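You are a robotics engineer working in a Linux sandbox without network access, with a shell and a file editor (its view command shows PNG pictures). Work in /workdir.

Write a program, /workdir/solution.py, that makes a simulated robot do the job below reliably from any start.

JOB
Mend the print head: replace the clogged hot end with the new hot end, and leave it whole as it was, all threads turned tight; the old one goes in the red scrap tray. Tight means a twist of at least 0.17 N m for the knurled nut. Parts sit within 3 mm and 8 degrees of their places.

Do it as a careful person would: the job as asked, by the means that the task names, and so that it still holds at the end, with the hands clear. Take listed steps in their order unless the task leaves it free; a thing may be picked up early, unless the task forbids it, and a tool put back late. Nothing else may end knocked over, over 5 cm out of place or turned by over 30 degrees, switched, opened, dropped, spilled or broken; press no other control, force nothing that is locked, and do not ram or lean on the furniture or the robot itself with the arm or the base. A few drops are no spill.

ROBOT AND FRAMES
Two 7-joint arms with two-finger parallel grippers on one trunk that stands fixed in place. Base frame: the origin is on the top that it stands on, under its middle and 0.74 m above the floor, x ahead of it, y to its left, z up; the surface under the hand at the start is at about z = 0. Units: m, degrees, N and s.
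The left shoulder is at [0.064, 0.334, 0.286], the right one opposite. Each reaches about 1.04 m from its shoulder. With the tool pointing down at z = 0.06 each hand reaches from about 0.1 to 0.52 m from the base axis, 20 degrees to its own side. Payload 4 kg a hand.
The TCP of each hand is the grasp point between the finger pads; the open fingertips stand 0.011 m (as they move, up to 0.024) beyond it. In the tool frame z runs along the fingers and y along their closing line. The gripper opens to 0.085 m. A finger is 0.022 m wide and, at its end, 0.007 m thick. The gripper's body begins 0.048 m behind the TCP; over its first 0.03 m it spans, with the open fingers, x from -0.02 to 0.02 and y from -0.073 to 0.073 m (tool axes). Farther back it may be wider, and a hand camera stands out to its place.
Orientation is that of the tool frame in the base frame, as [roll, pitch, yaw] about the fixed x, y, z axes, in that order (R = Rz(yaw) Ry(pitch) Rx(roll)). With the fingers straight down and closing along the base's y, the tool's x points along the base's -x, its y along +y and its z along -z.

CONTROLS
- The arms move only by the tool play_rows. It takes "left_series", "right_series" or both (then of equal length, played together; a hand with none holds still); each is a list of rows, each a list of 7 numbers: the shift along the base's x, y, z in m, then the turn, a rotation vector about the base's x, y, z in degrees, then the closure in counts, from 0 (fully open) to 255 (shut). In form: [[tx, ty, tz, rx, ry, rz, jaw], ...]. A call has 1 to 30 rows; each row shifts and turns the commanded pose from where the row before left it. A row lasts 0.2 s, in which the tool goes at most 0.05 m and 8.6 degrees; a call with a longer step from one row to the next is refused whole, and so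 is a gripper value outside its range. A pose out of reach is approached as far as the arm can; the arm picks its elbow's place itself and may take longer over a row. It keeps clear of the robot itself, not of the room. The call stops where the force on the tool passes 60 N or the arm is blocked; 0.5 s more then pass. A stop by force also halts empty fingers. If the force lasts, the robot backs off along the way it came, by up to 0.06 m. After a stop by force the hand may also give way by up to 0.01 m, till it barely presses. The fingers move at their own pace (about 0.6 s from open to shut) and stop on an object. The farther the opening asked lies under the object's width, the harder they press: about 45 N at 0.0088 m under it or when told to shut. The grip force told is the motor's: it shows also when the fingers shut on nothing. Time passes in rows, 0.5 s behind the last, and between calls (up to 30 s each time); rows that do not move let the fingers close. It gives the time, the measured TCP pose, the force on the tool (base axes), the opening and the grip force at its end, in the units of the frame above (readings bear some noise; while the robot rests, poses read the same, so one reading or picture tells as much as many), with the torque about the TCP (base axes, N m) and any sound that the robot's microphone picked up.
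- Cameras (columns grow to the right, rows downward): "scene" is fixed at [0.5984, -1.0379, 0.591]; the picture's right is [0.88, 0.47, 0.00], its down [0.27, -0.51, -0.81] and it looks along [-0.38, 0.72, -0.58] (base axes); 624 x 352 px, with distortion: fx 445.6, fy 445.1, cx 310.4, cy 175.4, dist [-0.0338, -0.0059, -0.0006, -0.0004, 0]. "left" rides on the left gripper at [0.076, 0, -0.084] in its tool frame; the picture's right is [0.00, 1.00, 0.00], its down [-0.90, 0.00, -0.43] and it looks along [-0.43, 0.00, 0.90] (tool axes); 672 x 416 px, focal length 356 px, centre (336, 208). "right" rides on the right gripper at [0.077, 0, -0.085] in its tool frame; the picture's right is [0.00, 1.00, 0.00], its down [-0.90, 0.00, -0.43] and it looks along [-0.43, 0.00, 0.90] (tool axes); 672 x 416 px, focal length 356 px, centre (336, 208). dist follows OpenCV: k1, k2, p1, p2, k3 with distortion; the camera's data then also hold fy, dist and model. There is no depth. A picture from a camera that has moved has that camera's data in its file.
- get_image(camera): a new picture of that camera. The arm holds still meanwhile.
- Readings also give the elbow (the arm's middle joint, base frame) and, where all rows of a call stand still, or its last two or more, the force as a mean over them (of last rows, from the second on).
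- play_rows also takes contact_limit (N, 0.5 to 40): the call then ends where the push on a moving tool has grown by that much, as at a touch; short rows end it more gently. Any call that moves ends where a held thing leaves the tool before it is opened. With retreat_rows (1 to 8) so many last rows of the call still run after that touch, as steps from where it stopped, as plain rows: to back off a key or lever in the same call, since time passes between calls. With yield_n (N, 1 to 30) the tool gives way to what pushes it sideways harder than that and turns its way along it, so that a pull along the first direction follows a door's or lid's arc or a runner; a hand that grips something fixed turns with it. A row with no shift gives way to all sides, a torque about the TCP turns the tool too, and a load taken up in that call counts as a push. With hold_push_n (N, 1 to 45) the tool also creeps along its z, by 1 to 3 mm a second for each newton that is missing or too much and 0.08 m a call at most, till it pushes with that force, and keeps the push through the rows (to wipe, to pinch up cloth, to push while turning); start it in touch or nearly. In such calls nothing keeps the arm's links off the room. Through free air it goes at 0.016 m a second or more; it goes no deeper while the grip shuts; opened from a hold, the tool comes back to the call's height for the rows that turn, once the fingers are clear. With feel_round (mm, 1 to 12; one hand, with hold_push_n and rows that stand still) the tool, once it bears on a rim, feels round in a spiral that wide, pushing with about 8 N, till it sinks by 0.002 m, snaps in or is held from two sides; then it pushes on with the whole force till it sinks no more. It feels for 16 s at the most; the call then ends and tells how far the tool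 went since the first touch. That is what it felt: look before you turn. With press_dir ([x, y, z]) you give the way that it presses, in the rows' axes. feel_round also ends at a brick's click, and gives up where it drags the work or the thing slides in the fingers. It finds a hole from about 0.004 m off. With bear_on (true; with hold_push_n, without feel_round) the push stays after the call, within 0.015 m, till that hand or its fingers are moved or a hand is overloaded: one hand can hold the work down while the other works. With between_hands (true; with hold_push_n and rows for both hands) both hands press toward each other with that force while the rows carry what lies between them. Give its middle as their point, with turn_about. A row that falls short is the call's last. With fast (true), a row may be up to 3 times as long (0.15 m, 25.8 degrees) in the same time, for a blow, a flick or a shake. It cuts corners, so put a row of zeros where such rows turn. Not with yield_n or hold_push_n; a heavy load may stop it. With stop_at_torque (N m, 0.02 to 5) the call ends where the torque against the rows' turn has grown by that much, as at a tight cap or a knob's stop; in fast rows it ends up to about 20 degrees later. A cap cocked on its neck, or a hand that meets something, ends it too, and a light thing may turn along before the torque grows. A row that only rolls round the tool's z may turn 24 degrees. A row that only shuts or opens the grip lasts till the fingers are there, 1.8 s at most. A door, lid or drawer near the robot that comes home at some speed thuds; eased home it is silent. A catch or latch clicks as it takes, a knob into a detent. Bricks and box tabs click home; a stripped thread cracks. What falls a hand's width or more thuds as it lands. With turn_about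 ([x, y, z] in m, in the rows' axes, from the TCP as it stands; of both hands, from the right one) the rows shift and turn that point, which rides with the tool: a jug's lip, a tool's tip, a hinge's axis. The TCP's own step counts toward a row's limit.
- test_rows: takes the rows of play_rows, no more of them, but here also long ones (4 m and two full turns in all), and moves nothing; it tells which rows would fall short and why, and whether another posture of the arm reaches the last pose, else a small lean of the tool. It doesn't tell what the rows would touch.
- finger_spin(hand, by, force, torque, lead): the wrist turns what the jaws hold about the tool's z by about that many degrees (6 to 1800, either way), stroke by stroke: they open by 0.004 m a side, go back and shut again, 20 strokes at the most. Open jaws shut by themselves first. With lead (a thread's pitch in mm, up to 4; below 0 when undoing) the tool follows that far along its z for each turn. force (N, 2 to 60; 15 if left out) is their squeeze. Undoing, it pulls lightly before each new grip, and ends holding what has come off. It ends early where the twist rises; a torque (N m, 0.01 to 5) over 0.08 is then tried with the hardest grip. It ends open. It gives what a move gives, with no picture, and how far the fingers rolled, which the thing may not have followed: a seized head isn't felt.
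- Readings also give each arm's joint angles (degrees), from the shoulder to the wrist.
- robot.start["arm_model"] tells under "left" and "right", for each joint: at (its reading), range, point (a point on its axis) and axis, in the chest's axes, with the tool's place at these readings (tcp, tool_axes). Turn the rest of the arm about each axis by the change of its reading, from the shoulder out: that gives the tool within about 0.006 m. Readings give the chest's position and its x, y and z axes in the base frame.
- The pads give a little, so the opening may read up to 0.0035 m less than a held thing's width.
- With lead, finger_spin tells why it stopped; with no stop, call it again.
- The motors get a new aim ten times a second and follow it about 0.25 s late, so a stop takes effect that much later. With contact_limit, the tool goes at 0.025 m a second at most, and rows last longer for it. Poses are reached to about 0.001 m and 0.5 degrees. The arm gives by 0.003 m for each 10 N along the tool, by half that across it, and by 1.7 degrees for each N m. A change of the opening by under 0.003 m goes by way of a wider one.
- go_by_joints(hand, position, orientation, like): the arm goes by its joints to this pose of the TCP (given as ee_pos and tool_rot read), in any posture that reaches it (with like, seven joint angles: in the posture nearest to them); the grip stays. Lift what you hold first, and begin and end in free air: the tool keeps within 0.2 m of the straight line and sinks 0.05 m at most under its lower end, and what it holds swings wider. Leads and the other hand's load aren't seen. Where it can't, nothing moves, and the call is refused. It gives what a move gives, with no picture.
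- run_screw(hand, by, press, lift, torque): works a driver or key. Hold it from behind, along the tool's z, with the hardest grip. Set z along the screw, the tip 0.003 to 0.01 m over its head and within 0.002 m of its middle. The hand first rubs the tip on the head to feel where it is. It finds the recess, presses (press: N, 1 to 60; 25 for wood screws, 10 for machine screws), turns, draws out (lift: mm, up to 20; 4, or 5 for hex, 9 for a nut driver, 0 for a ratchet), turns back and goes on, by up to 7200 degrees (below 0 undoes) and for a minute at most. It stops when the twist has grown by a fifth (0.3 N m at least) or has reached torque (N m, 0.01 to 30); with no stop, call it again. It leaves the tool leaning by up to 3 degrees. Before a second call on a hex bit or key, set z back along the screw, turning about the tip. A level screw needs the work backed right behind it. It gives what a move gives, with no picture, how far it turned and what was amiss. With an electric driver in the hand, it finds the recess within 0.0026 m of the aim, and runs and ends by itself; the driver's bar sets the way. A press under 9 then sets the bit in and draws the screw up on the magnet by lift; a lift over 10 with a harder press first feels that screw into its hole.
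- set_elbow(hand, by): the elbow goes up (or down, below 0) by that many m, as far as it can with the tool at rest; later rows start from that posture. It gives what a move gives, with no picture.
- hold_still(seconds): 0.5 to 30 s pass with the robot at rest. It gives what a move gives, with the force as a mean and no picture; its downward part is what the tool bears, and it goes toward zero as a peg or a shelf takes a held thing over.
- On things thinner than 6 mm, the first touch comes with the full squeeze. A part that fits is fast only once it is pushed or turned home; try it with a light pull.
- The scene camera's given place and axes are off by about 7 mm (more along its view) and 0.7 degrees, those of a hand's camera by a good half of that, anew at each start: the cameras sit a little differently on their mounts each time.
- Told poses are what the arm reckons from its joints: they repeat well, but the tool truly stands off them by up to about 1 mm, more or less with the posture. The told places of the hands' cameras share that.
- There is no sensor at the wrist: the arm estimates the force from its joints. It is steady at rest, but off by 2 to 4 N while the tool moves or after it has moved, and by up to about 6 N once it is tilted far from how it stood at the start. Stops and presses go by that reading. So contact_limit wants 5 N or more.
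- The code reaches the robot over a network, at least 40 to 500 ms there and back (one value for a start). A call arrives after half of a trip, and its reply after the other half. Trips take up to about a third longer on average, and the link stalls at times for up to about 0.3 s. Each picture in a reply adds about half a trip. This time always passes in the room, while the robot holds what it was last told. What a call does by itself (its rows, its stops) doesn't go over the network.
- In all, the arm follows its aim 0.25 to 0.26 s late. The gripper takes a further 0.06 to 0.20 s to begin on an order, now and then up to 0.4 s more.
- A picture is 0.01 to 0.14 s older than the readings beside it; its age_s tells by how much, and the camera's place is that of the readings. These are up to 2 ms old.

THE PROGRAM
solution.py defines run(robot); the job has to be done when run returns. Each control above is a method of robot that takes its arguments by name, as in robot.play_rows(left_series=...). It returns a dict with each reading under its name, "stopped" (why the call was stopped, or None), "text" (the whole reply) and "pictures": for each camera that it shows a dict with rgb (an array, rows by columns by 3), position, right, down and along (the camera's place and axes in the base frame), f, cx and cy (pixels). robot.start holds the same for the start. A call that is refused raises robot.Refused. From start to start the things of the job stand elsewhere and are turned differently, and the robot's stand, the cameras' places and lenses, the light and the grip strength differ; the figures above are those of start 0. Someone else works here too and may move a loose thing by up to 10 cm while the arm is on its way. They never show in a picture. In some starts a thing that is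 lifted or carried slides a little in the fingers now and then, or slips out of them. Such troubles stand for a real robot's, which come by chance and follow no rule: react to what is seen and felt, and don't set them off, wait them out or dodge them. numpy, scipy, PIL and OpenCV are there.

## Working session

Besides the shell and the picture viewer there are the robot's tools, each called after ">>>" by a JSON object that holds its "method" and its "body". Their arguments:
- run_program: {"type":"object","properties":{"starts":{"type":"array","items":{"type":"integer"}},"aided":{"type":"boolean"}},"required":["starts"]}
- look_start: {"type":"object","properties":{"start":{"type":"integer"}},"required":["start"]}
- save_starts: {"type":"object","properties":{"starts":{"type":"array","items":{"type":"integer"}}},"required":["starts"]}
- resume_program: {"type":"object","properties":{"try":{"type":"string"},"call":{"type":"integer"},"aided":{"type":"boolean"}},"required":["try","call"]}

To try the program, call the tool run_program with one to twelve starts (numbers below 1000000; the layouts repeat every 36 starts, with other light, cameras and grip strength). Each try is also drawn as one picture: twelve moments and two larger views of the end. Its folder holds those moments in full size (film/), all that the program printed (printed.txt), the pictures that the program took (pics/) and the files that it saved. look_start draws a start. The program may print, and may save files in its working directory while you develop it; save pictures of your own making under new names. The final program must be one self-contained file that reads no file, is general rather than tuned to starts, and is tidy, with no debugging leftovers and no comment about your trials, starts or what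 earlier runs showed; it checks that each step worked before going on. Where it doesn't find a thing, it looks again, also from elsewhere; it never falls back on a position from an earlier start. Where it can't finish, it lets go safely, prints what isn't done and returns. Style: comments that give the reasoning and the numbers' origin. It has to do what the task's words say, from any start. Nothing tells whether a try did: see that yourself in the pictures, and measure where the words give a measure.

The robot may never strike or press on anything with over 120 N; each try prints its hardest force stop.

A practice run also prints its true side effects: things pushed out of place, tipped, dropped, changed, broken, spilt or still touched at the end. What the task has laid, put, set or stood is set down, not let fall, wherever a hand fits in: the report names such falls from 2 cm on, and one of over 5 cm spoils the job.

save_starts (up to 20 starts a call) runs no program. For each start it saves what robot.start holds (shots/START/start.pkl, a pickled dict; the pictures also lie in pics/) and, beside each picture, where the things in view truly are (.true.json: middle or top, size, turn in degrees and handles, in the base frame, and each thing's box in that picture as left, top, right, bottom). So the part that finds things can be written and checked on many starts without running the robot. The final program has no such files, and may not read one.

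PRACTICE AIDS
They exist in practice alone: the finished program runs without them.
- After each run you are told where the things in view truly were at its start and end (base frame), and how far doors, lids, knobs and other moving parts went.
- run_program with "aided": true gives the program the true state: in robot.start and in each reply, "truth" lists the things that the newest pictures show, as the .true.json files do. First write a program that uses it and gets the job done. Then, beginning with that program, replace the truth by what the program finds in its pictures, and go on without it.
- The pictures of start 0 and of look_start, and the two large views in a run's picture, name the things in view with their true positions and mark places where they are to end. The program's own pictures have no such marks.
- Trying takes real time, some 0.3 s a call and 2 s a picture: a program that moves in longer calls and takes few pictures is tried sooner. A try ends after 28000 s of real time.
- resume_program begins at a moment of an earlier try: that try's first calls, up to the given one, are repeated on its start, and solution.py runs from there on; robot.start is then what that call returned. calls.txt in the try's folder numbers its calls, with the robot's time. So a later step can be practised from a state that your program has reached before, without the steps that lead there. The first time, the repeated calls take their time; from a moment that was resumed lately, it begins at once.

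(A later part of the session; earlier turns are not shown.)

```bash
cd /workdir && cat src/30_vision.py src/35_survey.py
```

```text
# ---------------------------------------------------------------------------
# Seeing: colours find a thing roughly, edges place it to a fraction of a pixel
# ---------------------------------------------------------------------------

def sample(image, uv):
    """Bilinear values at a two-dimensional array of pixel places."""
    return cv2.remap(image, uv.astype(np.float32), None, cv2.INTER_LINEAR, borderMode=cv2.BORDER_REPLICATE)


def grown(mask, pixels):
    return cv2.dilate(mask.astype(np.uint8), np.ones((2 * pixels + 1,) * 2, np.uint8)) > 0


def told_camera(picture):
    pose = shift(*picture['position'])
    pose[:3, :3] = Rotation.from_matrix(np.c_[picture['right'], picture['down'], picture['along']]).as_matrix()
    return pose


class View:
    """One picture with its camera, balanced so that the table is white."""

    def __init__(self, picture, arm=None):
        self.focal = np.array([picture['f'], picture.get('fy', picture['f'])])
        self.centre = np.array([picture['cx'], picture['cy']]) - 0.5
        rgb = np.ascontiguousarray(picture['rgb'])
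        if picture.get('dist') is not None:
            lens = np.array([[self.focal[0], 0, self.centre[0]], [0, self.focal[1], self.centre[1]], [0, 0, 1]])
            straight = cv2.initUndistortRectifyMap(lens, np.asarray(picture['dist'], float), None, lens,
                                                   rgb.shape[1::-1], cv2.CV_32FC2)[0]
            rgb = sample(rgb, straight)
        self.size = np.array(rgb.shape[1::-1])
        # Table, walls and floor are all pale and fill the brighter half of every picture.
        pixels = rgb[::4, ::4].reshape(-1, 3)
        white = np.median(pixels[pixels.min(axis=1) >= np.percentile(pixels.min(axis=1), 50)], axis=0)
        self.image = cv2.GaussianBlur((rgb / np.maximum(white, 1)).astype(np.float32), (0, 0), 0.7)
        self.colours = self._colours()
        # A hand's camera is placed by the tool's reading and the mount as last measured.
        self.arm, self.told = arm, told_camera(picture)
        self.fingers = np.zeros(self.colours.shape, bool)
        if arm:
            self.tool, self.opening = arm.pose, arm.opening
            self.mask_fingers()

    def mask_fingers(self):
        self.fingers = grown(self.cover(finger_shape(self.opening), self.tool), 4)

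    def _colours(self):
        hue, saturation, value = cv2.split(cv2.cvtColor(self.image, cv2.COLOR_RGB2HSV))
        colours = np.where(value < 0.55, DARK, PALE).astype(np.uint8)
        vivid = (saturation > 0.36) & (saturation * value > 0.07)
        for colour, low, high in ((RED, -25, 7), (BROWN, 7, 26), (YELLOW, 26, 80),
                                  (TEAL, 160, 205), (BLUE, 205, 250)):
            colours[vivid & ((hue - low) % 360 < high - low)] = colour
        return colours

    @property
    def camera(self):
        return self.tool @ self.arm.mount if self.arm else self.told

    def project(self, points, camera=None):
        local = apply(inverse(self.camera if camera is None else camera), points)
        return local[..., :2] / np.maximum(local[..., 2:], 0.01) * self.focal + self.centre

    def on_level(self, uv, z):
        """Where the sight line through a pixel meets a level plane."""
        camera = self.camera
        ray = camera[:3, :3] @ np.r_[(uv - self.centre) / self.focal, 1]
        return camera[:3, 3] + ray * (z - camera[2, 3]) / min(ray[2], -0.05)

    def shows(self, uv, hidden):
        """Which pixel places are in the picture and not hidden."""
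        inside = np.all((uv > 3) & (uv < self.size - 4), axis=-1)
        index = np.where(inside[..., None], uv + 0.5, 0).astype(int)
        return inside & ~hidden[index[..., 1], index[..., 0]]

    def paint(self, shape, pose):
        """The colours that a shape would show, far prisms first; 0 beside it."""
        canvas = np.zeros(self.colours.shape, np.uint8)
        camera = inverse(pose) @ self.camera
        uv = np.clip(self.project(shape.corners, camera) * 8, -1e5, 1e5).astype(np.int32)
        outlines = np.split(uv, shape.splits)
        for i in shape.far_to_near(camera[:3, 3]):
            if shape.prisms[i].colour:
                cv2.fillConvexPoly(canvas, cv2.convexHull(outlines[i]), shape.prisms[i].colour, shift=3)
        return canvas

    def cover(self, shape, pose):
        return self.paint(shape, pose) > 0

    def overlap(self, shape, pose, hidden):
        """From 0 to 1, how well the colours on and round a shape agree with it."""
        canvas = self.paint(shape, pose)
        left, top, width, height = cv2.boundingRect(canvas)
        rim = max(2, min(width, height) // 7)
        window = np.s_[max(top - rim, 0):top + height + rim, max(left - rim, 0):left + width + rim]
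        canvas, colours = canvas[window], self.colours[window]
        counted = (~hidden[window] | (canvas == colours)) & ~self.fingers[window]
        counted &= grown(canvas, rim) & (canvas != ANY)
        table = np.bincount(canvas[counted] * 9 + colours[counted], minlength=81).reshape(9, 9)
        # A pale table round a thing says nothing against the thing's own pale patches.
        table[0, PALE] = 0
        painted, agreed = table.sum(axis=1)[PALE:], np.diag(table)[PALE:]
        if painted.sum() < max(12, 0.4 * np.count_nonzero(canvas > ANY)):
            return 0.0
        union = painted + table.sum(axis=0)[PALE:] - agreed
        return float(np.average(agreed / np.maximum(union, 1), weights=np.sqrt(painted)))

    def patches(self, colours, hidden, z):
        """Middle (on the level z) and area (m^2) of each patch of these colours."""
        mask = (np.isin(self.colours, colours) & ~hidden).astype(np.uint8)
        mask = cv2.morphologyEx(mask, cv2.MORPH_OPEN, np.ones((2, 2), np.uint8))
        gap = int(np.clip(0.005 * self.focal[0] / self.camera[2, 3], 1, 11)) | 1
        mask = cv2.morphologyEx(mask, cv2.MORPH_CLOSE, np.ones((gap, gap), np.uint8))
        _, _, stats, middles = cv2.connectedComponentsWithStats(mask)
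        for pixels, uv in zip(stats[1:, cv2.CC_STAT_AREA], middles[1:]):
            if pixels >= 12:
                point = self.on_level(uv, z)
                yield point, pixels * (apply(inverse(self.camera), point)[2] / self.focal[0]) ** 2

    def edge_pixels(self, shape, pose, camera, hidden):
        """A shape's visible edge points, their pixel places and their normals there."""
        camera = inverse(pose) @ camera
        points, along = shape.visible_edges(camera[:3, 3])
        uv = self.project(points, camera)
        tangents = unit(self.project(points + along * 1e-4, camera) - uv)
        shown = self.shows(uv, hidden)
        return points[shown], uv[shown], tangents[shown, ::-1] * [-1, 1]

    def nearest_edges(self, uv, normals, reach):
        """Offset along each normal to the nearest clear edge; NaN where there is none."""
        if not len(uv):
            return np.zeros(0)
        steps = np.arange(-reach - 1, reach + 1.01, 0.5)
        line = uv[:, None] + steps[:, None] * normals[:, None]
        beside = (normals[:, ::-1] * [-1.5, 1.5])[:, None]
        profile = sum(sample(self.image, line + k * beside) for k in (-1, 0, 1)) / 3
        slope = np.linalg.norm(profile[:, 2:] - profile[:, :-2], axis=2)
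        before, peak, after, steps = slope[:, :-2], slope[:, 1:-1], slope[:, 2:], steps[2:-2]
        merit = np.where((peak >= before) & (peak > after) & (peak > 0.03),
                         np.sqrt(peak) * np.exp(-0.5 * (steps / (0.6 * reach)) ** 2), 0)
        best = np.arange(len(uv)), merit.argmax(axis=1)
        bend = np.minimum(before[best] - 2 * peak[best] + after[best], -1e-9)
        return np.where(merit[best] > 0, steps[best[1]] + 0.25 * (before[best] - after[best]) / bend, np.nan)

    def support(self, shape, pose, hidden):
        """The share of a shape's visible edges that the picture has within a pixel."""
        _, uv, normals = self.edge_pixels(shape, pose, self.camera, hidden)
        offsets = np.nan_to_num(self.nearest_edges(uv, normals, 2), nan=9)
        return float(np.exp(-(offsets / 1.0) ** 2).sum() / max(len(uv), 20))


def fit_edges(arrange, spread, reaches=(5, 3.5, 2.5, 2, 2)):
    """The numbers for which modelled edges lie best on the pictures' edges.

    arrange(numbers) lists (view, shape, pose, camera, hidden); spread is how far from
    zero each number is expected. Gauss-Newton steps, with stray edges weighed down.
    """
    spread = np.asarray(spread, float)
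    numbers = np.zeros(len(spread))
    for reach in reaches:
        varied = [arrange(numbers + step) for step in np.eye(len(spread)) * 0.01]
        slopes, offsets = [], []
        for i, (view, shape, pose, camera, hidden) in enumerate(arrange(numbers)):
            points, uv, normals = view.edge_pixels(shape, pose, camera, hidden)
            offset = view.nearest_edges(uv, normals, reach)
            found = ~np.isnan(offset)
            moved = [view.project(apply(v[i][2], points), v[i][3]) - uv for v in varied]
            slopes.append(np.einsum('kni,ni->nk', moved, normals)[found] / 0.01)
            offsets.append(offset[found])
        slopes, offsets = np.vstack(slopes), np.concatenate(offsets)
        change = np.zeros(len(spread))
        for _ in range(4):
            # Neighbouring points share their errors, so each counts as a quarter.
            weights = 0.25 / (1 + ((offsets - slopes @ change) / (0.3 * reach)) ** 2)
            change = np.linalg.solve(slopes.T * weights @ slopes + np.diag(spread ** -2),
                                     slopes.T @ (weights * offsets) - numbers / spread ** 2)
        numbers = numbers + change
    return numbers


def moved_about(pivot, six, pose):
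    """A pose after a small motion that is given in the axes of, and about, a pivot."""
    return pivot @ nudge(six) @ inverse(pivot) @ pose


def fit_pose(sights, shape, pose, spread, pivot=None):
    """A pose refined on the edges in (view, hidden) pairs."""
    pivot = shift(*pose[:3, 3]) if pivot is None else pivot
    six = fit_edges(lambda six: [(view, shape, moved_about(pivot, six, pose), view.camera, hidden)
                                 for view, hidden in sights], spread)
    return moved_about(pivot, six, pose)


def climb(merit, pose, steps, pivot=None, halvings=3):
    """Pattern search from a pose for a better merit; steps of 0 are left out."""
    pivot = shift(*pose[:3, 3]) if pivot is None else pivot
    moves = [sign * step for step in np.diag(np.asarray(steps, float)) if step.any() for sign in (1, -1)]
    six, best = np.zeros(6), merit(pose)
    for scale in 0.5 ** np.arange(halvings + 1):
        for _ in range(8):
            before = best
            for move in moves:
                value = merit(moved_about(pivot, six + scale * move, pose))
                if value > best:
                    six, best = six + scale * move, value
            if best == before:
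                break
    return best, moved_about(pivot, six, pose)


def lying(shape, attitude, middle, floor=0.0):
    """The pose of a shape that lies on a floor in this attitude, its middle over a point."""
    corners = apply(attitude, shape.corners)
    centre = apply(attitude, (shape.low + shape.high) / 2)
    return shift(middle[0] - centre[0], middle[1] - centre[1], floor - corners[:, 2].min()) @ attitude


def find_by_colour(view, hidden, shape, colours, attitudes):
    """(overlap, pose) for each patch of about the shape's size that is mostly in view, the best first."""
    size = np.sort(shape.high - shape.low)
    found = []
    for point, area in view.patches(colours, hidden, size[0] / 2):
        if 0.25 * size[0] * size[1] < area < 3 * size[1] * size[2]:
            found += best_attitudes(view, hidden, shape, [lying(shape, attitude, point) for attitude in attitudes])
    return best_first((overlap, pose) for overlap, pose in found
                      if view.shows(view.project(apply(pose, shape.corners)), view.fingers).mean() > 0.6)


def best_attitudes(view, hidden, shape, poses, count=4):
    """(overlap, pose) of the most likely poses, each shifted and turned to its best."""
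    def merit(pose):
        return view.overlap(shape, pose, hidden)
    return [climb(merit, pose, [4, 4, 0, 0, 0, 6]) for pose in sorted(poses, key=merit)[-count:]]


def rough_mount(views):
    """A hand camera's mount, to about a millimetre, from where the pads show.

    The mounts differ by some 4 mm across the view and over a centimetre along it, so
    all such shifts are tried for the one that lays the pads' edges on strong slopes.
    """
    first = views[0]
    mount = inverse(first.tool) @ first.told
    nothing = np.zeros_like(first.fingers)
    points, _, normals = first.edge_pixels(finger_shape(first.opening), np.eye(4), mount, nothing)
    across, along = np.arange(-11, 11.1, 0.75), np.arange(-24, 24.1, 1.5)
    shifts = np.array(list(itertools.product(across, across, along))) * MM
    slopes = [np.dstack(np.gradient(cv2.GaussianBlur(view.image.mean(axis=2), (0, 0), 1.2))[::-1])
              for view in views]
    merits = []
    for some in np.array_split(shifts, 10):
        uv = first.project(apply(inverse(mount), points) - some[:, None], np.eye(4))
        merits.append(sum(np.sqrt(np.abs((sample(slope, uv) * normals).sum(axis=2))).mean(axis=1)
                          for slope in slopes))
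    return mount @ shift(*shifts[np.concatenate(merits).argmax()])


def calibrate(arm, views, head=None):
    """Measures the camera's mount on the pads and, if given, on the head, whose pose it returns."""
    mount = arm.mount

    def arrange(numbers):
        sights = []
        for view in views:
            camera = view.tool @ mount @ nudge(numbers[:6])
            sights.append((view, pads[view], view.tool, camera, np.zeros_like(view.fingers)))
            if head is not None:
                sights.append((view, HEAD, head @ nudge(numbers[6:]), camera, view.fingers))
        return sights

    pads = {view: finger_shape(view.opening) for view in views}
    numbers = fit_edges(arrange, [3, 3, 3, 0.3, 0.3, 0.3, 5, 5, 1, 0.01, 0.01, 3])
    arm.mount = mount @ nudge(numbers[:6])
    for view in views:
        view.mask_fingers()
    return None if head is None else head @ nudge(numbers[6:])


def find_heads(view):
    """(overlap, pose) for what may be the head, the best first: its top is yellow."""
    found = []
    for point, area in view.patches([YELLOW], view.fingers, NUT_Z * MM):
        if 0.0006 < area < 0.008:
            poses = [shift(*point[:2]) @ turn(z=yaw) for yaw in range(0, 180, 10)]
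            found += best_attitudes(view, view.fingers, HEAD, poses, 1)
    return best_first(found)


def nozzle_brightness(views, head):
    """How bright it is where the old hot end's black nozzle would stick out of the head."""
    points = np.array(list(itertools.product((-3, 0, 3), range(-42, -31, 2), [47]))) * MM
    return np.median(np.concatenate([
        sample(view.image.mean(axis=2), view.project(apply(head, points))[None])[0]
        [~HEAD.hides(apply(inverse(head), view.camera[:3, 3]), points)] for view in views]))


# How dark the leaflet's print is, in tenths, in cells of 15 mm.
LEAFLET_PRINT = np.float32([['.123456789'.index(cell) for cell in row] for row in '''
    1233321233331.........111111 121111.121111221...112112222
    12.....12..13541..1444112353 .1.....1....111.....11111222
    .1..............12.....12111 124451....451...5661..155521
    ...13421.3641..15661..267511 .....123435421323541..145311
    .......223443232444214455521 .........1124511122432345331
    12...1121..1341...1112223331 12...2431..155.......111111.
    ............................ ...............1252.........
    ..1662...1.23.25673..2134211 ..2661..14.11...235424356442
    ..1442...3441....112111221.1 124553.114552...11111111...1
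    24555314455531111111211111.1 2222222223332222333333332222'''.split()])


def print_likeness(view, poses, cell):
    """For each pose of the leaflet, its print's correlation with the view, times the share seen."""
    x, y = np.meshgrid(np.arange(-210, 210, cell) + cell / 2, np.arange(300, 0, -cell) - cell / 2)
    printed = cv2.resize(LEAFLET_PRINT, x.shape[::-1], interpolation=cv2.INTER_AREA).ravel()
    points = apply(poses @ SHEET_LEAN, np.c_[x.ravel(), y.ravel(), np.zeros(x.size)] * MM)
    distance = np.linalg.norm(points.mean(axis=(0, 1)) - view.camera[:3, 3])
    blurred = cv2.GaussianBlur(view.image.min(axis=2), (0, 0), 0.3 * cell * MM * view.focal[0] / distance)
    uv = view.project(points)
    shown = view.shows(uv, view.fingers)
    seen, printed = (unit(shown * (dark - np.sum(dark * shown, 1, keepdims=True) / (shown.sum(1)[:, None] + 1e-6)))
                     for dark in (-sample(blurred, uv), printed))
    return (seen * printed).sum(axis=1) * shown.mean(axis=1)


def find_leaflet(views, near):
    """(likeness, pose) of the leaflet within 0.4 m of a point: a coarse search, then fine ones."""
    def best_round(pose, offsets, yaws, cell):
        poses = pose @ np.array([shift(x, y) for x in offsets for y in offsets])
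        for yaw in yaws:
            likeness = sum(print_likeness(view, poses @ turn(z=yaw), cell) for view in views)
            yield likeness.max(), poses[likeness.argmax()] @ turn(z=yaw)

    coarse = best_first(best_round(shift(*near[:2]), np.linspace(-0.4, 0.4, 41), range(0, 360, 10), 30))
    return best_first(entry for _, pose in coarse[:4]
                      for entry in best_round(pose, np.linspace(-0.02, 0.02, 9), range(-8, 9, 2), 15))[0]


class BareTable:
    """Where the views show bare table round the head.

    The table is pale and smooth. The floor beyond its edge is pale too, but speckled.
    The robot is as white as the table, so sight lines through its posts do not count.
    """
    CELL, RADIUS = 0.003, 0.36

    def __init__(self, views, head, posts):
        steps = np.arange(-self.RADIUS, self.RADIUS + self.CELL, self.CELL)
        x, y = np.meshgrid(steps, steps)
        self.grid = np.dstack([x, y, 0 * x]) + head[:3, 3] * [1, 1, 0]
        bare, seen = np.zeros((2, *x.shape))
        for view in views:
            fine, coarse = (cv2.GaussianBlur(view.image.mean(axis=2), (0, 0), sigma) for sigma in (0.8, 2.5))
            rough = cv2.blur(np.abs(fine - coarse), (9, 9))
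            plain = (view.colours == PALE) & (rough < max(0.012, 3 * np.percentile(rough, 25)))
            uv = view.project(self.grid)
            shown = view.shows(uv, view.fingers)
            for on_the_way in np.linspace(self.grid, view.camera[:3, 3], 20, endpoint=False):
                shown &= np.min(list(distances(posts, on_the_way)), axis=0) > 0
            bare += shown * sample(plain.astype(np.float32), uv)
            seen += shown
        self.margins = ndimage.distance_transform_edt((bare > 0.3 * seen) & (np.hypot(x, y) < self.RADIUS)) * self.CELL

    def margin(self, points):
        """How far bare table extends round each point."""
        cells = ((points - self.grid[0, 0]) / self.CELL).round().astype(int).clip(0, len(self.grid) - 1)
        return self.margins[cells[..., 1], cells[..., 0]]

    def places(self):
        return self.grid[::6, ::6][self.margins[::6, ::6] > 0.012]
```

```bash
cd /workdir && cat src/40_arm.py src/45_room.py
```

```text
# ---------------------------------------------------------------------------
# An arm with its hand and camera
# ---------------------------------------------------------------------------

UPPER_ARM, FOREARM, WRIST_TO_TCP = 0.4208, 0.3143, 0.3095    # from robot.start['arm_model']
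WIDE_OPEN = 0.085
TOUCH = 6      # N; the force reading is off by up to 4 N on the move
HIGH = 0.34    # the leaflet, the tallest thing on the table, ends at 0.265


def downward(heading, lean=0.0):
    """Fingers down with the camera toward a heading, then leant about the closing line."""
    return turn(z=heading) @ turn(x=180) @ turn(y=lean)


def line(start, end, count):
    """Even steps from one pose to another, both included."""
    rotation = turn_between(start, end)
    return [shift(*(start + share * (end - start))[:3, 3]) @ turn(*share * rotation) @ shift(*-start[:3, 3]) @ start
            for share in np.linspace(0, 1, count + 1)]


def paced(curve, stops, step):
    """A path through the stops, in rows of at most this step and 8 of the 8.6 degrees allowed."""
    path = [stops[0]]
    for start, end in zip(stops, stops[1:]):
        fine = curve(start, end, 12)
        rows = max(max(np.linalg.norm((b - a)[:3, 3]) / step, angle_between(a, b) / 8)
                   for a, b in zip(fine, fine[1:]))
        path += curve(start, end, int(12 * rows) + 1)[1:]
    return path


class Arm:
    def __init__(self, robot, name):
        self.robot, self.name = robot, name
        points = robot.start['arm_model'][name]['point']
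        self.shoulder = np.r_[points[0][:2], points[1][2]] + robot.start['chest position']
        self.jaw = 0.0
        self.part = self.hold = None    # what it holds, and that part's pose in the tool's frame
        self.refused = []               # poses to which no way was found
        self.read(robot.start)
        self.mount = inverse(self.pose) @ told_camera(robot.start['pictures'][name])
        self.rest_azimuth, self.resting = self.posture(self.pose)[0], False

    def read(self, reply):
        self.pose = shift(*reply[f'{self.name}_ee_pos'])
        self.pose[:3, :3] = Rotation.from_euler('xyz', reply[f'{self.name}_tool_rot'], degrees=True).as_matrix()
        self.opening = reply[f'{self.name}_grip_width']
        self.force = np.array(reply[f'{self.name}_force'])
        self.torque = np.array(reply[f'{self.name}_wrist_torque'])
        self.stopped = reply['stopped'] or ''
        if self.part and ('left the tool' in self.stopped or self.opening < 0.6 * self.part.width):
            part, self.part = self.part, None
            part.pose = self.pose @ self.hold
            raise part.lost(f'slipped out of the {self.name} hand')

    def rows(self, path):
        """The argument of play_rows or test_rows for a path that begins where the hand is."""
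        return {f'{self.name}_series': [np.r_[(b - a)[:3, 3], turn_between(a, b), self.jaw].tolist()
                                        for a, b in zip(path, path[1:])]}

    def play(self, path, **limits):
        """Follows a path and tells whether one of the given limits ended it."""
        self.resting = False
        for first in range(0, len(path) - 1, 30):
            self.read(self.robot.play_rows(**self.rows(path[first:first + 31]), **limits))
            if self.stopped and not limits:
                raise Trouble(f'the {self.name} arm was stopped: {self.stopped}')
            if self.stopped:
                return True
        return False

    def can_follow(self, path, *onward):
        picks = np.unique(np.linspace(0, len(path) - 1, 31 - len(onward)).round().astype(int))
        return 'fall short' not in self.robot.test_rows(**self.rows([*np.array(path)[picks], *onward]))['text']

    def move(self, goal, step=0.02, **limits):
        return self.play(paced(line, [self.pose, goal], step), **limits)

    def wait(self):
        """Right after a move the reading may still be 0.8 mm from where the hand comes to rest."""
        self.read(self.robot.hold_still(seconds=0.5))

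    def settle(self, goal):
        """Takes out what is left of a move's error; the joints stick below about 0.3 mm."""
        for _ in range(3):
            self.wait()
            if apart(self.pose, goal) < 0.25 * MM and np.linalg.norm(turn_between(self.pose, goal)) < 0.3:
                return
            self.move(goal)
        self.wait()

    def home_in(self, goal):
        """Comes down to a pose and tells whether it touched something on the way.

        Joint friction drags a sinking hand up to 1 mm aside. Each stage takes that out
        while going on downward, so that the friction stays as it is.
        """
        for above in (4 * MM, 2 * MM, 0):
            if self.move(raised(goal, above), 3 * MM, contact_limit=TOUCH + 2):
                return True
        return False

    def spin(self, **options):
        """Turns what is between the fingers and tells whether it resisted with the twist asked for."""
        self.read(self.robot.finger_spin(hand=self.name, **options))
        return 'rose to the torque' in self.stopped

    def set_jaw(self, opening):
        """Sets the opening for the rows that follow."""
        self.jaw = float(np.clip(255 * (1 - opening / WIDE_OPEN), 0, 255))

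    def open_to(self, opening):
        self.set_jaw(opening)
        self.play([self.pose] * 3)

    def picture(self):
        self.wait()
        return View(self.robot.get_image(camera=self.name)['pictures'][self.name], self)

    def balls(self):
        """The hand with what it holds, or with the fingers both as they are and as they will be."""
        other = self.part.balls(self.hold) if self.part else hand_balls(WIDE_OPEN * (1 - self.jaw / 255))
        return np.vstack([hand_balls(self.opening), other])

    def posture(self, tool):
        """A pose as the arm has it: the wrist's azimuth and radius round the shoulder, the
        TCP's height, the hand's lean (two numbers) and its twist, which joint 7 takes up."""
        wrist = (tool @ shift(z=-WRIST_TO_TCP))[:3, 3] - self.shoulder
        local = turn(z=-bearing(wrist)) @ tool @ turn(x=180)
        lean = unit(np.cross(UP, local[:3, 2])) * tilt(local)
        twist = bearing((turn(*-lean) @ local)[:, 0])
        return np.r_[bearing(wrist), np.hypot(*wrist[:2]), tool[2, 3], lean[:2], twist]

    def pose_of(self, azimuth, radius, z, lean_x=0.0, lean_y=0.0, twist=0.0):
        wrist = shift(*self.shoulder) @ turn(z=azimuth) @ shift(x=radius)
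        return at_height(wrist @ turn(lean_x, lean_y) @ downward(twist) @ shift(z=WRIST_TO_TCP), z)

    def rest_pose(self):
        return self.pose_of(self.rest_azimuth, 0.37, HIGH)

    def nearest_first(self, twists):
        return sorted(twists, reverse=bool(self.posture(self.pose)[5] > 0))

    def swing(self, start, end, count):
        """A path round the shoulder: it stays in reach and never winds the wrist past its end."""
        return [self.pose_of(*p) for p in np.linspace(self.posture(start), self.posture(end), count + 1)]

    def strain(self, tools):
        """For a stack of poses, how near the arm is to a limit: 0 at ease, 1 at the limit."""
        wrist = tools[:, :3, 3] - WRIST_TO_TCP * tools[:, :3, 2] - self.shoulder
        span, along = np.linalg.norm(wrist, axis=1), unit(wrist)
        ahead = ((UPPER_ARM ** 2 - FOREARM ** 2) / span + span)[:, None] / 2
        elbow = ahead * along + np.sqrt(np.maximum(UPPER_ARM ** 2 - ahead ** 2, 0)) * unit(UP - along * along[:, 2:])
        forearm, outward = (np.einsum('ni,nij->jn', unit(v), tools[:, :3, :3])
                            for v in (wrist - elbow, wrist * [1, 1, 0]))
        bend = np.degrees(np.arccos(forearm[2]))
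        # The joints end at spans of 0.245 and 0.735 m, a bend of 117 and a twist of 175 degrees.
        # With hardly any bend the wrist is singular and has to spin to follow the hand.
        measures = ((span, 0.33, 0.27), (span, 0.66, 0.72), (bend, 95, 113), (bend, 25, 8),
                    (abs(bearing(forearm)), 100, 155), (abs(bearing(outward)), 100, 155),
                    (abs(bearing(wrist.T)), 85, 105))
        return np.max([(value - easy) / (limit - easy) for value, easy, limit in measures], axis=0).clip(0)


# ---------------------------------------------------------------------------
# Parts, the ways to hold them, and what the hands must keep clear of
# ---------------------------------------------------------------------------

LEANS = range(-40, 51, 10)    # the two ends are a quarter turn apart, which rights a fallen part
UPRIGHT, UPSIDE_DOWN = np.eye(4), turn(y=180)
ON_EDGE = [turn(x=90), turn(x=-90), turn(y=90), turn(y=-90)]
PAD = np.array([[x, 0, -back] for x in range(-10, 11, 2) for back in range(0, 37, 2) if abs(x) - back < 9]) * MM


class Part:
    """A loose part. closings are the turns of the hand, about the part's z, at which the
    pads lie on two of its faces; the fingertips stay tip_gap mm above its underside."""

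    def __init__(self, name, shape, colours, closings, tip_gap):
        self.name, self.shape, self.colours = name, shape, colours
        self.closings, self.tip_gap = closings, tip_gap * MM
        self.width, self.height = 2 * shape.high[0], shape.high[2]
        self.radius = np.linalg.norm(shape.corners[:, :2], axis=1).max()
        self.opening = self.width + 0.010
        self.middle = UP * self.height / 2
        self.points = np.array(list(itertools.product(*np.linspace(shape.low, shape.high, 4).T)))
        self.pose = self.last_seen = self.seat = None    # no pose while it is held or lost

    def lost(self, why):
        """Forgets where it is, so that it will be searched for, and gives the trouble to raise."""
        self.pose, self.last_seen = None, self.pose
        return Trouble(f'the {self.name} {why}')

    def block(self, pose):
        return inverse(pose), self.shape.low, self.shape.high, 0

    def balls(self, pose):
        return np.c_[apply(pose, self.points), np.zeros(len(self.points))]

    def on_stud(self):
        return self.shape is NUT and self.pose is not None and apart(self.pose, self.seat) < 2 * MM \
            and tilt(self.pose) < 8 and (self.pose - self.seat)[2, 3] < 7 * MM

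    def seated(self):
        """Well within the 3 mm and 8 degrees that the job allows; a nut may stop at any turn."""
        return (self.pose is not None and np.linalg.norm((self.pose - self.seat)[:3, 3]) < 2 * MM
                and (tilt(self.pose) if self.shape is NUT else angle_between(self.pose, self.seat)) < 5)

    def plainest(self, pose):
        """Of the poses that look alike, a hot end's more upright one, and a nut's with x level."""
        if self.shape is NUT:
            return pose @ turn(z=bearing(pose[2, :2]) + 90)
        if self.shape in (NEW_HOT_END, OLD_HOT_END) and tilt(pose) > 90:
            return pose @ shift(z=self.height) @ UPSIDE_DOWN
        return pose

    def held_square(self, hold):
        """Whether it sits straight enough in the fingers to be fitted; a nut is spun about their axis."""
        off_axis, lean = (1.2 * MM, 4) if self.shape is NUT else (6 * MM, 10)
        return abs(apply(hold, self.middle)[0]) < off_axis and tilt(hold) > 180 - lean

    def grips(self, pose, leans=LEANS, slide=0.0):
        """The tool's poses, in the part's frame, that take it from above as it lies, slide off its middle."""
        level = min([UPRIGHT, UPSIDE_DOWN] + ON_EDGE, key=lambda attitude: tilt(pose @ attitude.T))
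        middle, heights = apply(level, self.middle), apply(level, self.shape.corners)[:, 2]
        grips = []
        for closing, lean in itertools.product(self.closings, leans):
            across = (level @ turn(z=closing))[:3, 0]
            if abs(across[2]) < 0.01:
                tool = downward(bearing(across) + 90, lean)
                pad = apply(tool, PAD + UP * tip_reach(self.width))
                rise = max(heights.min() + self.tip_gap, middle[2] - 0.012) - pad[:, 2].min()
                # The patch of the pad that meets the part is centred on it.
                touch = pad[pad[:, 2] + rise < heights.max()].mean(axis=0) + slide * np.cross(UP, across)
                grips.append(level.T @ shift(*(middle - touch)[:2], rise) @ tool)
        return np.array(grips).reshape(-1, 4, 4)


def hand_balls(opening):
    """Rows of (x, y, z, radius) that fill the hand, in the tool's frame."""
    tip, gap = tip_reach(opening) / MM, opening / 2 / MM
    finger = np.array([*itertools.product((-7.5, 0, 7.5), [gap + 3.5], tip - np.array([4, 13, 23, 33]), [3.5]),
                       *itertools.product((-3, 3), [gap + 9], tip - np.array([16, 26, 36]), [5.5]),
                       *itertools.product((-5, 5), (gap + 10, gap + 23), [tip - 51], [10]),
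                       *itertools.product((-7, 7), (22, 40, 56), [-72], [14])])
    body = [(0, 0, -68, 20), (0, 0, -115, 44), (-35, 0, -105, 28)] + [(0, 0, -z, 50) for z in (160, 210, 260, 310)]
    cameras = [(79, 0, -103, 24), (65, -25, -165, 28), (65, 25, -165, 28)]
    return np.vstack([finger, finger * [1, -1, 1, 1], body, cameras]) * MM


def block(pose, half_x, half_y, top, margin=0.0):
    """An obstacle in mm that reaches down into the table, with a margin all round."""
    high = np.array([half_x, half_y, top]) * MM
    return inverse(pose), np.r_[-high[:2], -1], high, margin * MM


TABLE = block(np.eye(4), 2000, 2000, 0)


def distances(blocks, points):
    """From each block to each of the points."""
    columns = np.ascontiguousarray(points.reshape(-1, 3).T)
    for into, low, high, margin in blocks:
        local = into[:3, :3] @ columns + (into[:3, 3] - (low + high) / 2)[:, None]
        beyond = np.maximum(np.abs(local) - (high - low)[:, None] / 2, 0)
        yield np.sqrt(np.einsum('in,in->n', beyond, beyond)).reshape(points.shape[:-1]) - margin


def clearances(blocks, tools, balls):
    """For each block and pose of the tool, the gap that the balls leave."""
    return np.array([(gaps - balls[:, 3]).min(axis=-1) for gaps in distances(blocks, apply(tools, balls[:, :3]))])


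class Room:
    """What is known of the things on the table."""

    def __init__(self, arms):
        self.arms = arms
        self.nuts = [Part(f'{which} nut', NUT, [YELLOW], range(0, 360, 30), 2.5) for which in ('first', 'second')]
        self.guard = Part('fan guard', GUARD, [YELLOW], range(0, 360, 90), 2)
        self.fan = Part('fan', FAN, [DARK], range(0, 360, 90), 3)
        self.clamp = Part('clamp', CLAMP, [TEAL], (0, 180), 4)
        self.old = Part('clogged hot end', OLD_HOT_END, [BROWN], (0, 180), 5)
        self.new = Part('new hot end', NEW_HOT_END, [RED, BLUE], (0, 180), 5)
        self.parts = self.nuts + [self.guard, self.fan, self.clamp, self.old, self.new]
        self.head = self.leaflet = self.tray = self.bare = None
        self.felt = []                      # blocks for things that were felt but not seen
        self.kept_free = np.zeros((0, 4))   # balls where the hands will be with the hot ends

    def posts(self, arm=None):
        """The robot as obstacles for an arm: the trunk, the arms' columns and the other arm at
        rest, all as wide as the robot itself keeps clear of them."""
        posts = [block(shift(*xy), 0, 0, 1000, 60) for xy in [(0, 0)] + [a.shoulder[:2] for a in self.arms]]
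        return posts + [block(shift(*other.shoulder) @ turn(z=other.rest_azimuth) @ shift(x=0.23), 230, 0, 1000, 60)
                        for other in self.arms if arm and other is not arm]

    def set_head(self, head):
        """Places the whole head, with its parts in their seats."""
        self.head = head
        seats = [(*stud, NUT_Z) for stud in STUDS] + [(0, 0, z) for z in (GUARD_Z, FAN_Z, CLAMP_Z)]
        for part, seat in zip(self.parts, seats):
            part.pose = part.seat = head @ shift(*np.multiply(seat, MM))
        self.new.seat = raised(head, HOT_END_Z * MM)

    def margin_in_tray(self, poses):
        """How far the old hot end in these poses stays from the walls; inside, the tray is 92 by 122 mm."""
        corners = apply(inverse(self.tray) @ poses, OLD_HOT_END.corners)
        return ([0.046, 0.061] - np.abs(corners[..., :2])).min(axis=(-1, -2))

    def others(self, part):
        return [other for other in self.parts if other is not part and other.pose is not None]

    def blocks(self, without=None):
        """The things on the table as obstacles."""
        blocks = [part.block(part.pose) for part in self.others(without)] + self.felt
        if self.head is not None:
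            # The carriage plate reaches out 50 mm under the nozzle and 40 mm the other way.
            blocks += [block(at_height(self.new.seat, 0) @ shift(y=-5 * MM), 42, 45, 30),
                       block(self.head, 130, 10, 23, 1), block(self.head, 38, 26, CLAMP_Z)]
            blocks += [block(self.head @ shift(x=x * MM), 13, 33, 8) for x in (-116, 116)]    # the rail's feet
            blocks += [block(self.head @ shift(x * MM, y * MM), 2, 2, STUD_TIP_Z) for x, y in STUDS]
        if self.leaflet is not None:
            blocks.append(block(self.leaflet @ SHEET_LEAN @ shift(y=0.149), 210, 149, 0, 12))
        if self.tray is not None:
            blocks.append(block(self.tray, 50, 65, 4))
            blocks += [block(self.tray @ shift(x=x * MM), 2, 65, 22, 2) for x in (-48, 48)]
            blocks += [block(self.tray @ shift(y=y * MM), 50, 2, 22, 2) for y in (-63, 63)]
        return blocks

    def effort(self, arm, tools, opening, without=None):
        """How awkward each of an array of poses is for an arm; infinite where it is impossible."""
        stack, balls = tools.reshape(-1, 4, 4), hand_balls(opening)
        strain = arm.strain(stack)
        for refused in arm.refused:
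            strain[(apart(stack, refused) < 0.02) & (angle_between(stack, refused) < 12)] = 1
        effort = np.where(strain < 1, 2 * strain ** 2 + np.arccos(np.clip(-stack[:, 2, 2], -1, 1)), np.inf)
        blocks = self.blocks(without) + self.posts(arm) + [TABLE]
        for some in np.array_split(np.flatnonzero(strain < 1), len(stack) // 500 + 1):
            gaps = clearances(blocks, stack[some], balls)
            effort[some] += np.where(gaps > 1 * MM, (1 - gaps / 0.02).clip(0) ** 2, np.inf).sum(axis=0)
        return effort.reshape(tools.shape[:-2])

    def spots(self, part, attitude=UPRIGHT):
        """Poses for a part on bare table, and what it costs that other things are near."""
        turns = np.array([lying(part.shape, turn(z=yaw) @ attitude, (0, 0)) for yaw in range(0, 360, 30)])
        poses = np.array([shift(*place) @ turns for place in self.bare.places()]).reshape(-1, 4, 4)
        margins = self.bare.margin(apply(poses, part.points)).min(axis=1)
        poses, margins = poses[margins > 0.004], margins[margins > 0.004]
        gaps = clearances(self.blocks(part) + self.posts(), poses, part.balls(UPRIGHT)).min(axis=0)
        costs = np.where(gaps > 0.008, (1 - np.minimum(gaps, margins + 0.008) / 0.03).clip(0), np.inf)
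        if part not in (self.old, self.new) and len(self.kept_free):
            costs += 20 * (clearances([part.block(UPRIGHT)], inverse(poses), self.kept_free)[0] < 0.01)
        return poses[np.isfinite(costs)], costs[np.isfinite(costs)]

    def things(self, without=None):
        """(shape, pose) of what may hide a part or be mistaken for it."""
        things = [(part.shape, part.pose) for part in self.others(without)]
        things += [(CARRIAGE, self.head), (TRAY, self.tray)]
        if self.leaflet is not None:
            things.append((SHEET, self.leaflet @ SHEET_LEAN))
        return [(shape, pose) for shape, pose in things if pose is not None and shape is not without]

    def out_of_sight(self, eye, points, without=None):
        return np.any([shape.hides(apply(inverse(pose), eye), apply(inverse(pose), points))
                       for shape, pose in self.things(without)], axis=0)

    def hidden(self, view, without=None):
        """The pixels that the fingers or other known things account for."""
        hidden = view.fingers.copy()
        for shape, pose in self.things(without):
            colours = range(9) if shape is SHEET else [prism.colour for prism in shape.prisms if prism.colour]
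            hidden |= grown(view.cover(shape, pose), 4) & np.isin(view.colours, [*colours, DARK])
        return hidden
```

```bash
cd /workdir && cat src/50_mover.py src/55_finder.py
```

```text
# ---------------------------------------------------------------------------
# Getting about
# ---------------------------------------------------------------------------

class Mover:
    """Takes one hand at a time through free air while the other rests out of the way."""

    def __init__(self, arms, room):
        self.arms, self.room = arms, room

    def travel(self, arm, goal, *onward):
        """Goes to a goal, provided that the arm will reach the onward poses from there too."""
        for other in self.arms:
            if other is not arm:
                self.rest(other)
        self._go(arm, goal, *onward)

    def rest(self, arm):
        if not arm.resting:
            self._go(arm, arm.rest_pose())
            arm.resting = True

    def _go(self, arm, goal, *onward):
        for path in itertools.islice(self._routes(arm, goal), 8):
            if arm.can_follow(path, *onward):
                arm.play(path)
                if np.linalg.norm((goal - arm.pose)[:3, 3]) < 4 * MM and angle_between(goal, arm.pose) < 3:
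                    return
                break
        arm.refused.append(goal)
        raise Trouble(f'the {arm.name} hand cannot get to {goal[:3, 3].round(3)}')

    def _routes(self, arm, goal):
        """Up, across and down, no higher than the things on the way need. After the direct route
        come ever longer ones, on which the hand turns where it is clear of the robot's posts."""
        start, balls, blocks = arm.pose, arm.balls(), self.room.blocks() + [TABLE]
        step = 0.015 if arm.part else 0.035
        ends = arm.posture(start), arm.posture(goal)
        detours = [[arm.pose_of(azimuth, radius, *end[2:]) for end in ends]
                   for azimuth in range(-90, 91, 10) for radius in (0.31, 0.4, 0.49, 0.58)]
        detours.sort(key=lambda stops: apart(start, stops[0]) + apart(stops[1], goal))
        for stops in [[]] + detours:
            across = np.array(paced(arm.swing, [start, *stops, goal], step))
            gaps = clearances(self.room.posts(arm), across, balls).min(axis=0)
            if gaps.min() < min(0, gaps[0], gaps[-1]) - 2 * MM:
                continue
            heights, low = across[:, 2, 3], np.arange(len(across))
            while len(low):
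                low = low[(clearances(blocks, across[low], balls).min(axis=0) < 0.012) & (heights[low] < HIGH)]
                heights[low] += 0.005
            # One hump, begun a little early because the arm cuts corners.
            early = ndimage.maximum_filter1d(heights, 3)
            heights[:] = np.minimum(np.maximum.accumulate(early), np.maximum.accumulate(early[::-1])[::-1])
            yield paced(line, [start, across[0], *across, across[-1], goal], 1.2 * step)

    def look_at(self, arm, point, like, without=None, backs=(0.07, 0.11, 0.16)):
        """A view of a point from a pose near to like, with nothing in the way.

        The camera's axis crosses the tool's 0.075 m beyond the TCP, so the tool is aimed at it.
        """
        choices = np.array(list(itertools.product(range(0, 360, 30), (0, 20, -20, 40), backs)))
        tools = np.array([shift(*point) @ downward(bearing(like[:, 1]) + 90 + swing, lean) @ shift(z=-back)
                          for swing, lean, back in choices])
        # Judged 15 mm lower than it is, so that a held part is clear as well.
        costs = self.room.effort(arm, raised(tools, -0.015), WIDE_OPEN)
        costs += angle_between(tools, like) / 60 + 15 * choices[:, 2] + np.where(arm.strain(tools) < 1, 0, np.inf)
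        ring = point + np.c_[circle(0.02, corners=8), np.zeros(8)]
        for i in np.flatnonzero(np.isfinite(costs)):
            costs[i] += 4 * self.room.out_of_sight((tools[i] @ arm.mount)[:3, 3], ring, without).mean()
        if np.isinf(costs.min()):
            raise Trouble(f'the {arm.name} hand cannot look at {point.round(3)}')
        self.travel(arm, tools[costs.argmin()])
        return arm.picture()

    def nearer_arm(self, point):
        """The arm that stands more at ease over a point."""
        def strain(arm):
            tool = shift(*point[:2], 0.12) @ downward(bearing(point - arm.shoulder))
            return arm.strain(tool[None])[0]
        return min(self.arms, key=strain)

    def look_round(self, point):
        """Four views from high over a point, a quarter turn apart: they cover 0.35 m all round."""
        arm = self.nearer_arm(point)
        offset = point - arm.shoulder
        for twist in arm.nearest_first((-135, -45, 45, 135)):
            poses = np.array([arm.pose_of(bearing(offset), radius, HIGH, twist=twist)
                              for radius in np.arange(0.3, 0.59, 0.02)])
            clear = poses[clearances(self.room.posts(arm), poses, hand_balls(WIDE_OPEN)).min(axis=0) > 0.01]
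            if len(clear):
                self.travel(arm, clear[apart(clear, shift(*point)).argmin()])
                yield arm.picture()


# ---------------------------------------------------------------------------
# Finding things, and finding them again
# ---------------------------------------------------------------------------

STANDING = [turn(z=yaw) for yaw in range(0, 360, 15)]
LYING = [yaw @ attitude for attitude in [UPRIGHT, UPSIDE_DOWN] + ON_EDGE for yaw in STANDING]
ASKEW = [turn(*vector) for vector in Rotation.random(400, 0).as_rotvec(degrees=True)]
RECOGNISED = 0.55    # a part in its true pose has a likeness of 0.7 to 0.9, anything else under 0.5


class Sighting:
    """Some views of a part, with what other things account for masked out."""

    def __init__(self, room, part, views):
        self.shape, self.views = part if part is TRAY else part.shape, views
        self.hidden = [room.hidden(view, part) for view in views]
        own = [prism.colour for prism in self.shape.prisms if prism.colour] + [DARK]
        self.covered = [view.fingers | ~grown(~hidden | np.isin(view.colours, own), 2)
                        for view, hidden in zip(views, self.hidden)]

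    def overlap(self, pose):
        return np.mean([view.overlap(self.shape, pose, mask) for view, mask in zip(self.views, self.hidden)])

    def support(self, pose):
        return np.mean([view.support(self.shape, pose, mask) for view, mask in zip(self.views, self.covered)])

    def fitted(self, pose, spread, pivot=None):
        """(likeness, pose) after fitting the edges; colours and edges count alike."""
        pose = fit_pose(list(zip(self.views, self.covered)), self.shape, pose, np.add(spread, 0.01), pivot)
        return (self.overlap(pose) + self.support(pose)) / 2, pose

    def tracked(self, pose, spread, pivot=None):
        """The better fit: from where it is expected, or from where its colours lead."""
        near = self.fitted(pose, spread, pivot)
        steps = np.where(np.array(spread) >= 1, 2, 0) * spread
        far = self.fitted(climb(self.overlap, pose, steps, pivot)[1], spread, pivot)
        return far if far[0] > near[0] + 0.03 else near


def nearest_to_rays(eyes, points):
    """The place that is nearest to the sight lines from the eyes through the points."""
    across = [np.eye(3) - np.outer(ray, ray) for ray in unit(np.subtract(points, eyes))]
    return np.linalg.solve(sum(across), sum(a @ eye for a, eye in zip(across, eyes)))


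def hub_label(view, pose):
    """The print on the fan's hub as seen from straight above, scaled for correlation."""
    x, y = np.meshgrid(*[np.linspace(-6.5, 6.5, 33)] * 2)
    patch = sample(view.image.mean(axis=2), view.project(apply(pose, np.dstack([x, y, 15 + 0 * x]) * MM)))
    patch = cv2.GaussianBlur(patch, (0, 0), 1)[np.hypot(x, y) < 7.5]
    return unit(patch - patch.mean())


class Finder:
    def __init__(self, room, mover):
        self.room, self.mover = room, mover
        self.fan_label = None

    def wide_views(self, pose):
        """Views round where a thing was last, then round the head and both ends of its rail."""
        for centre in [pose] + [self.room.head @ shift(x=x) for x in (0, 0.22, -0.22)]:
            yield from self.mover.look_round(centre[:3, 3])

    def find_tray(self, views):
        for view in views:
            hidden = self.room.hidden(view, TRAY)
            for overlap, pose in find_by_colour(view, hidden, TRAY, [RED], STANDING[:12])[:1]:
                if overlap > 0.7:
                    self.room.tray = fit_pose([(view, view.fingers)], TRAY, pose, [3, 3, 0.01, 0.01, 0.01, 3])
                    return
        raise Trouble('the scrap tray was not found')

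    def check_tray(self, view):
        """Corrects the tray's pose from a close view, or looks round for it if it has gone."""
        likeness, pose = Sighting(self.room, TRAY, [view]).tracked(self.room.tray, [2, 2, 0, 0, 0, 2])
        if likeness > RECOGNISED:
            self.room.tray = pose
        else:
            self.find_tray(self.wide_views(self.room.tray))

    def glimpses(self, part, view, attitudes):
        """(overlap, pose) for what may be the part lying on the table, the best first."""
        return find_by_colour(view, self.room.hidden(view, part), part.shape, part.colours, attitudes)

    def check(self, arm, part, like):
        """Looks at a part where it should be, corrects its pose and returns the view.

        One view gives two of three directions: on a stud the height is open, elsewhere the place.
        """
        view = self.mover.look_at(arm, apply(part.pose, part.middle), like, part)
        spread = [0.3, 0.3, 2] if part.on_stud() else [2, 2, 0]
        spread += [0, 0, 0 if part.shape is NUT and abs(part.pose[2, 2]) > 0.9 else 3]
        likeness, pose = Sighting(self.room, part, [view]).tracked(part.pose, spread)
        if likeness < RECOGNISED:
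            raise part.lost('is not where it was')
        part.pose = self.by_label(part, pose, view)
        return view

    def by_label(self, part, pose, view):
        """Only its label tells the fan's four sides apart; it is learnt at the first look."""
        if part.shape is not FAN or tilt(pose) > 20:
            return pose
        if self.fan_label is None:
            self.fan_label = hub_label(view, pose)
        return max((pose @ turn(z=yaw) for yaw in range(0, 360, 90)),
                   key=lambda turned: hub_label(view, turned) @ self.fan_label)

    def search(self, part):
        """Finds a part that has fallen or was moved, however it lies."""
        for view in self.wide_views(part.last_seen):
            for overlap, pose in self.glimpses(part, view, LYING)[:2]:
                if overlap > 0.35 and self.examine(part, apply(pose, part.middle)):
                    return
        raise Trouble(f'the {part.name} was not found')

    def examine(self, part, point):
        """Tells whether the part is near a point, and if so sets its pose from two close views."""
        arm = self.mover.nearer_arm(point)
        outward = bearing(point - arm.shoulder)
        views = [self.mover.look_at(arm, point, downward(outward + twist), part, (0.1, 0.14, 0.18))
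                 for twist in (-60, 60)]
        sighting, middles = Sighting(self.room, part, views), []
        for view, hidden in zip(views, sighting.hidden):
            patches = [(area / (0.03 + np.linalg.norm(middle - point)), middle)
                       for middle, area in view.patches(part.colours, hidden, point[2])]
            if not patches:
                return False
            middles.append(best_first(patches)[0][1])
        middle = nearest_to_rays([view.camera[:3, 3] for view in views], middles)
        flat = [lying(part.shape, attitude, middle) for attitude in LYING]
        free = [shift(*middle) @ attitude @ shift(*-part.middle) for attitude in LYING + ASKEW]
        fits = []
        # Lying flat on the table is the simpler explanation, so it has a head start.
        for poses, spread, bonus in ((flat, [3, 3, 0, 0, 0, 5], 0.04), (free, [3, 3, 3, 6, 6, 6], 0)):
            for pose in sorted(poses, key=sighting.overlap)[-10:]:
                likeness, pose = sighting.tracked(pose, spread, shift(*middle))
                fits.append((likeness + bonus, pose))
        likeness, pose = best_first(fits)[0]
        if likeness > RECOGNISED:
            part.pose = self.by_label(part, part.plainest(pose), views[-1])
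        return likeness > RECOGNISED

    def measure_hold(self, arm):
        """Sees how a part sits between the pads: it can slide and swivel in their plane."""
        view = arm.picture()
        pivot = view.tool @ shift(z=tip_reach(arm.opening) - 0.005)
        spread = [2, 0.2, 2, 0.3, 3, 0 if arm.part.shape is NUT else 0.3]
        likeness, pose = Sighting(self.room, arm.part, [view]).tracked(view.tool @ arm.hold, spread, pivot)
        if likeness > 0.4:
            arm.hold = inverse(view.tool) @ pose
        view.fingers |= grown(view.cover(arm.part.shape, view.tool @ arm.hold), 4)
        return view
```

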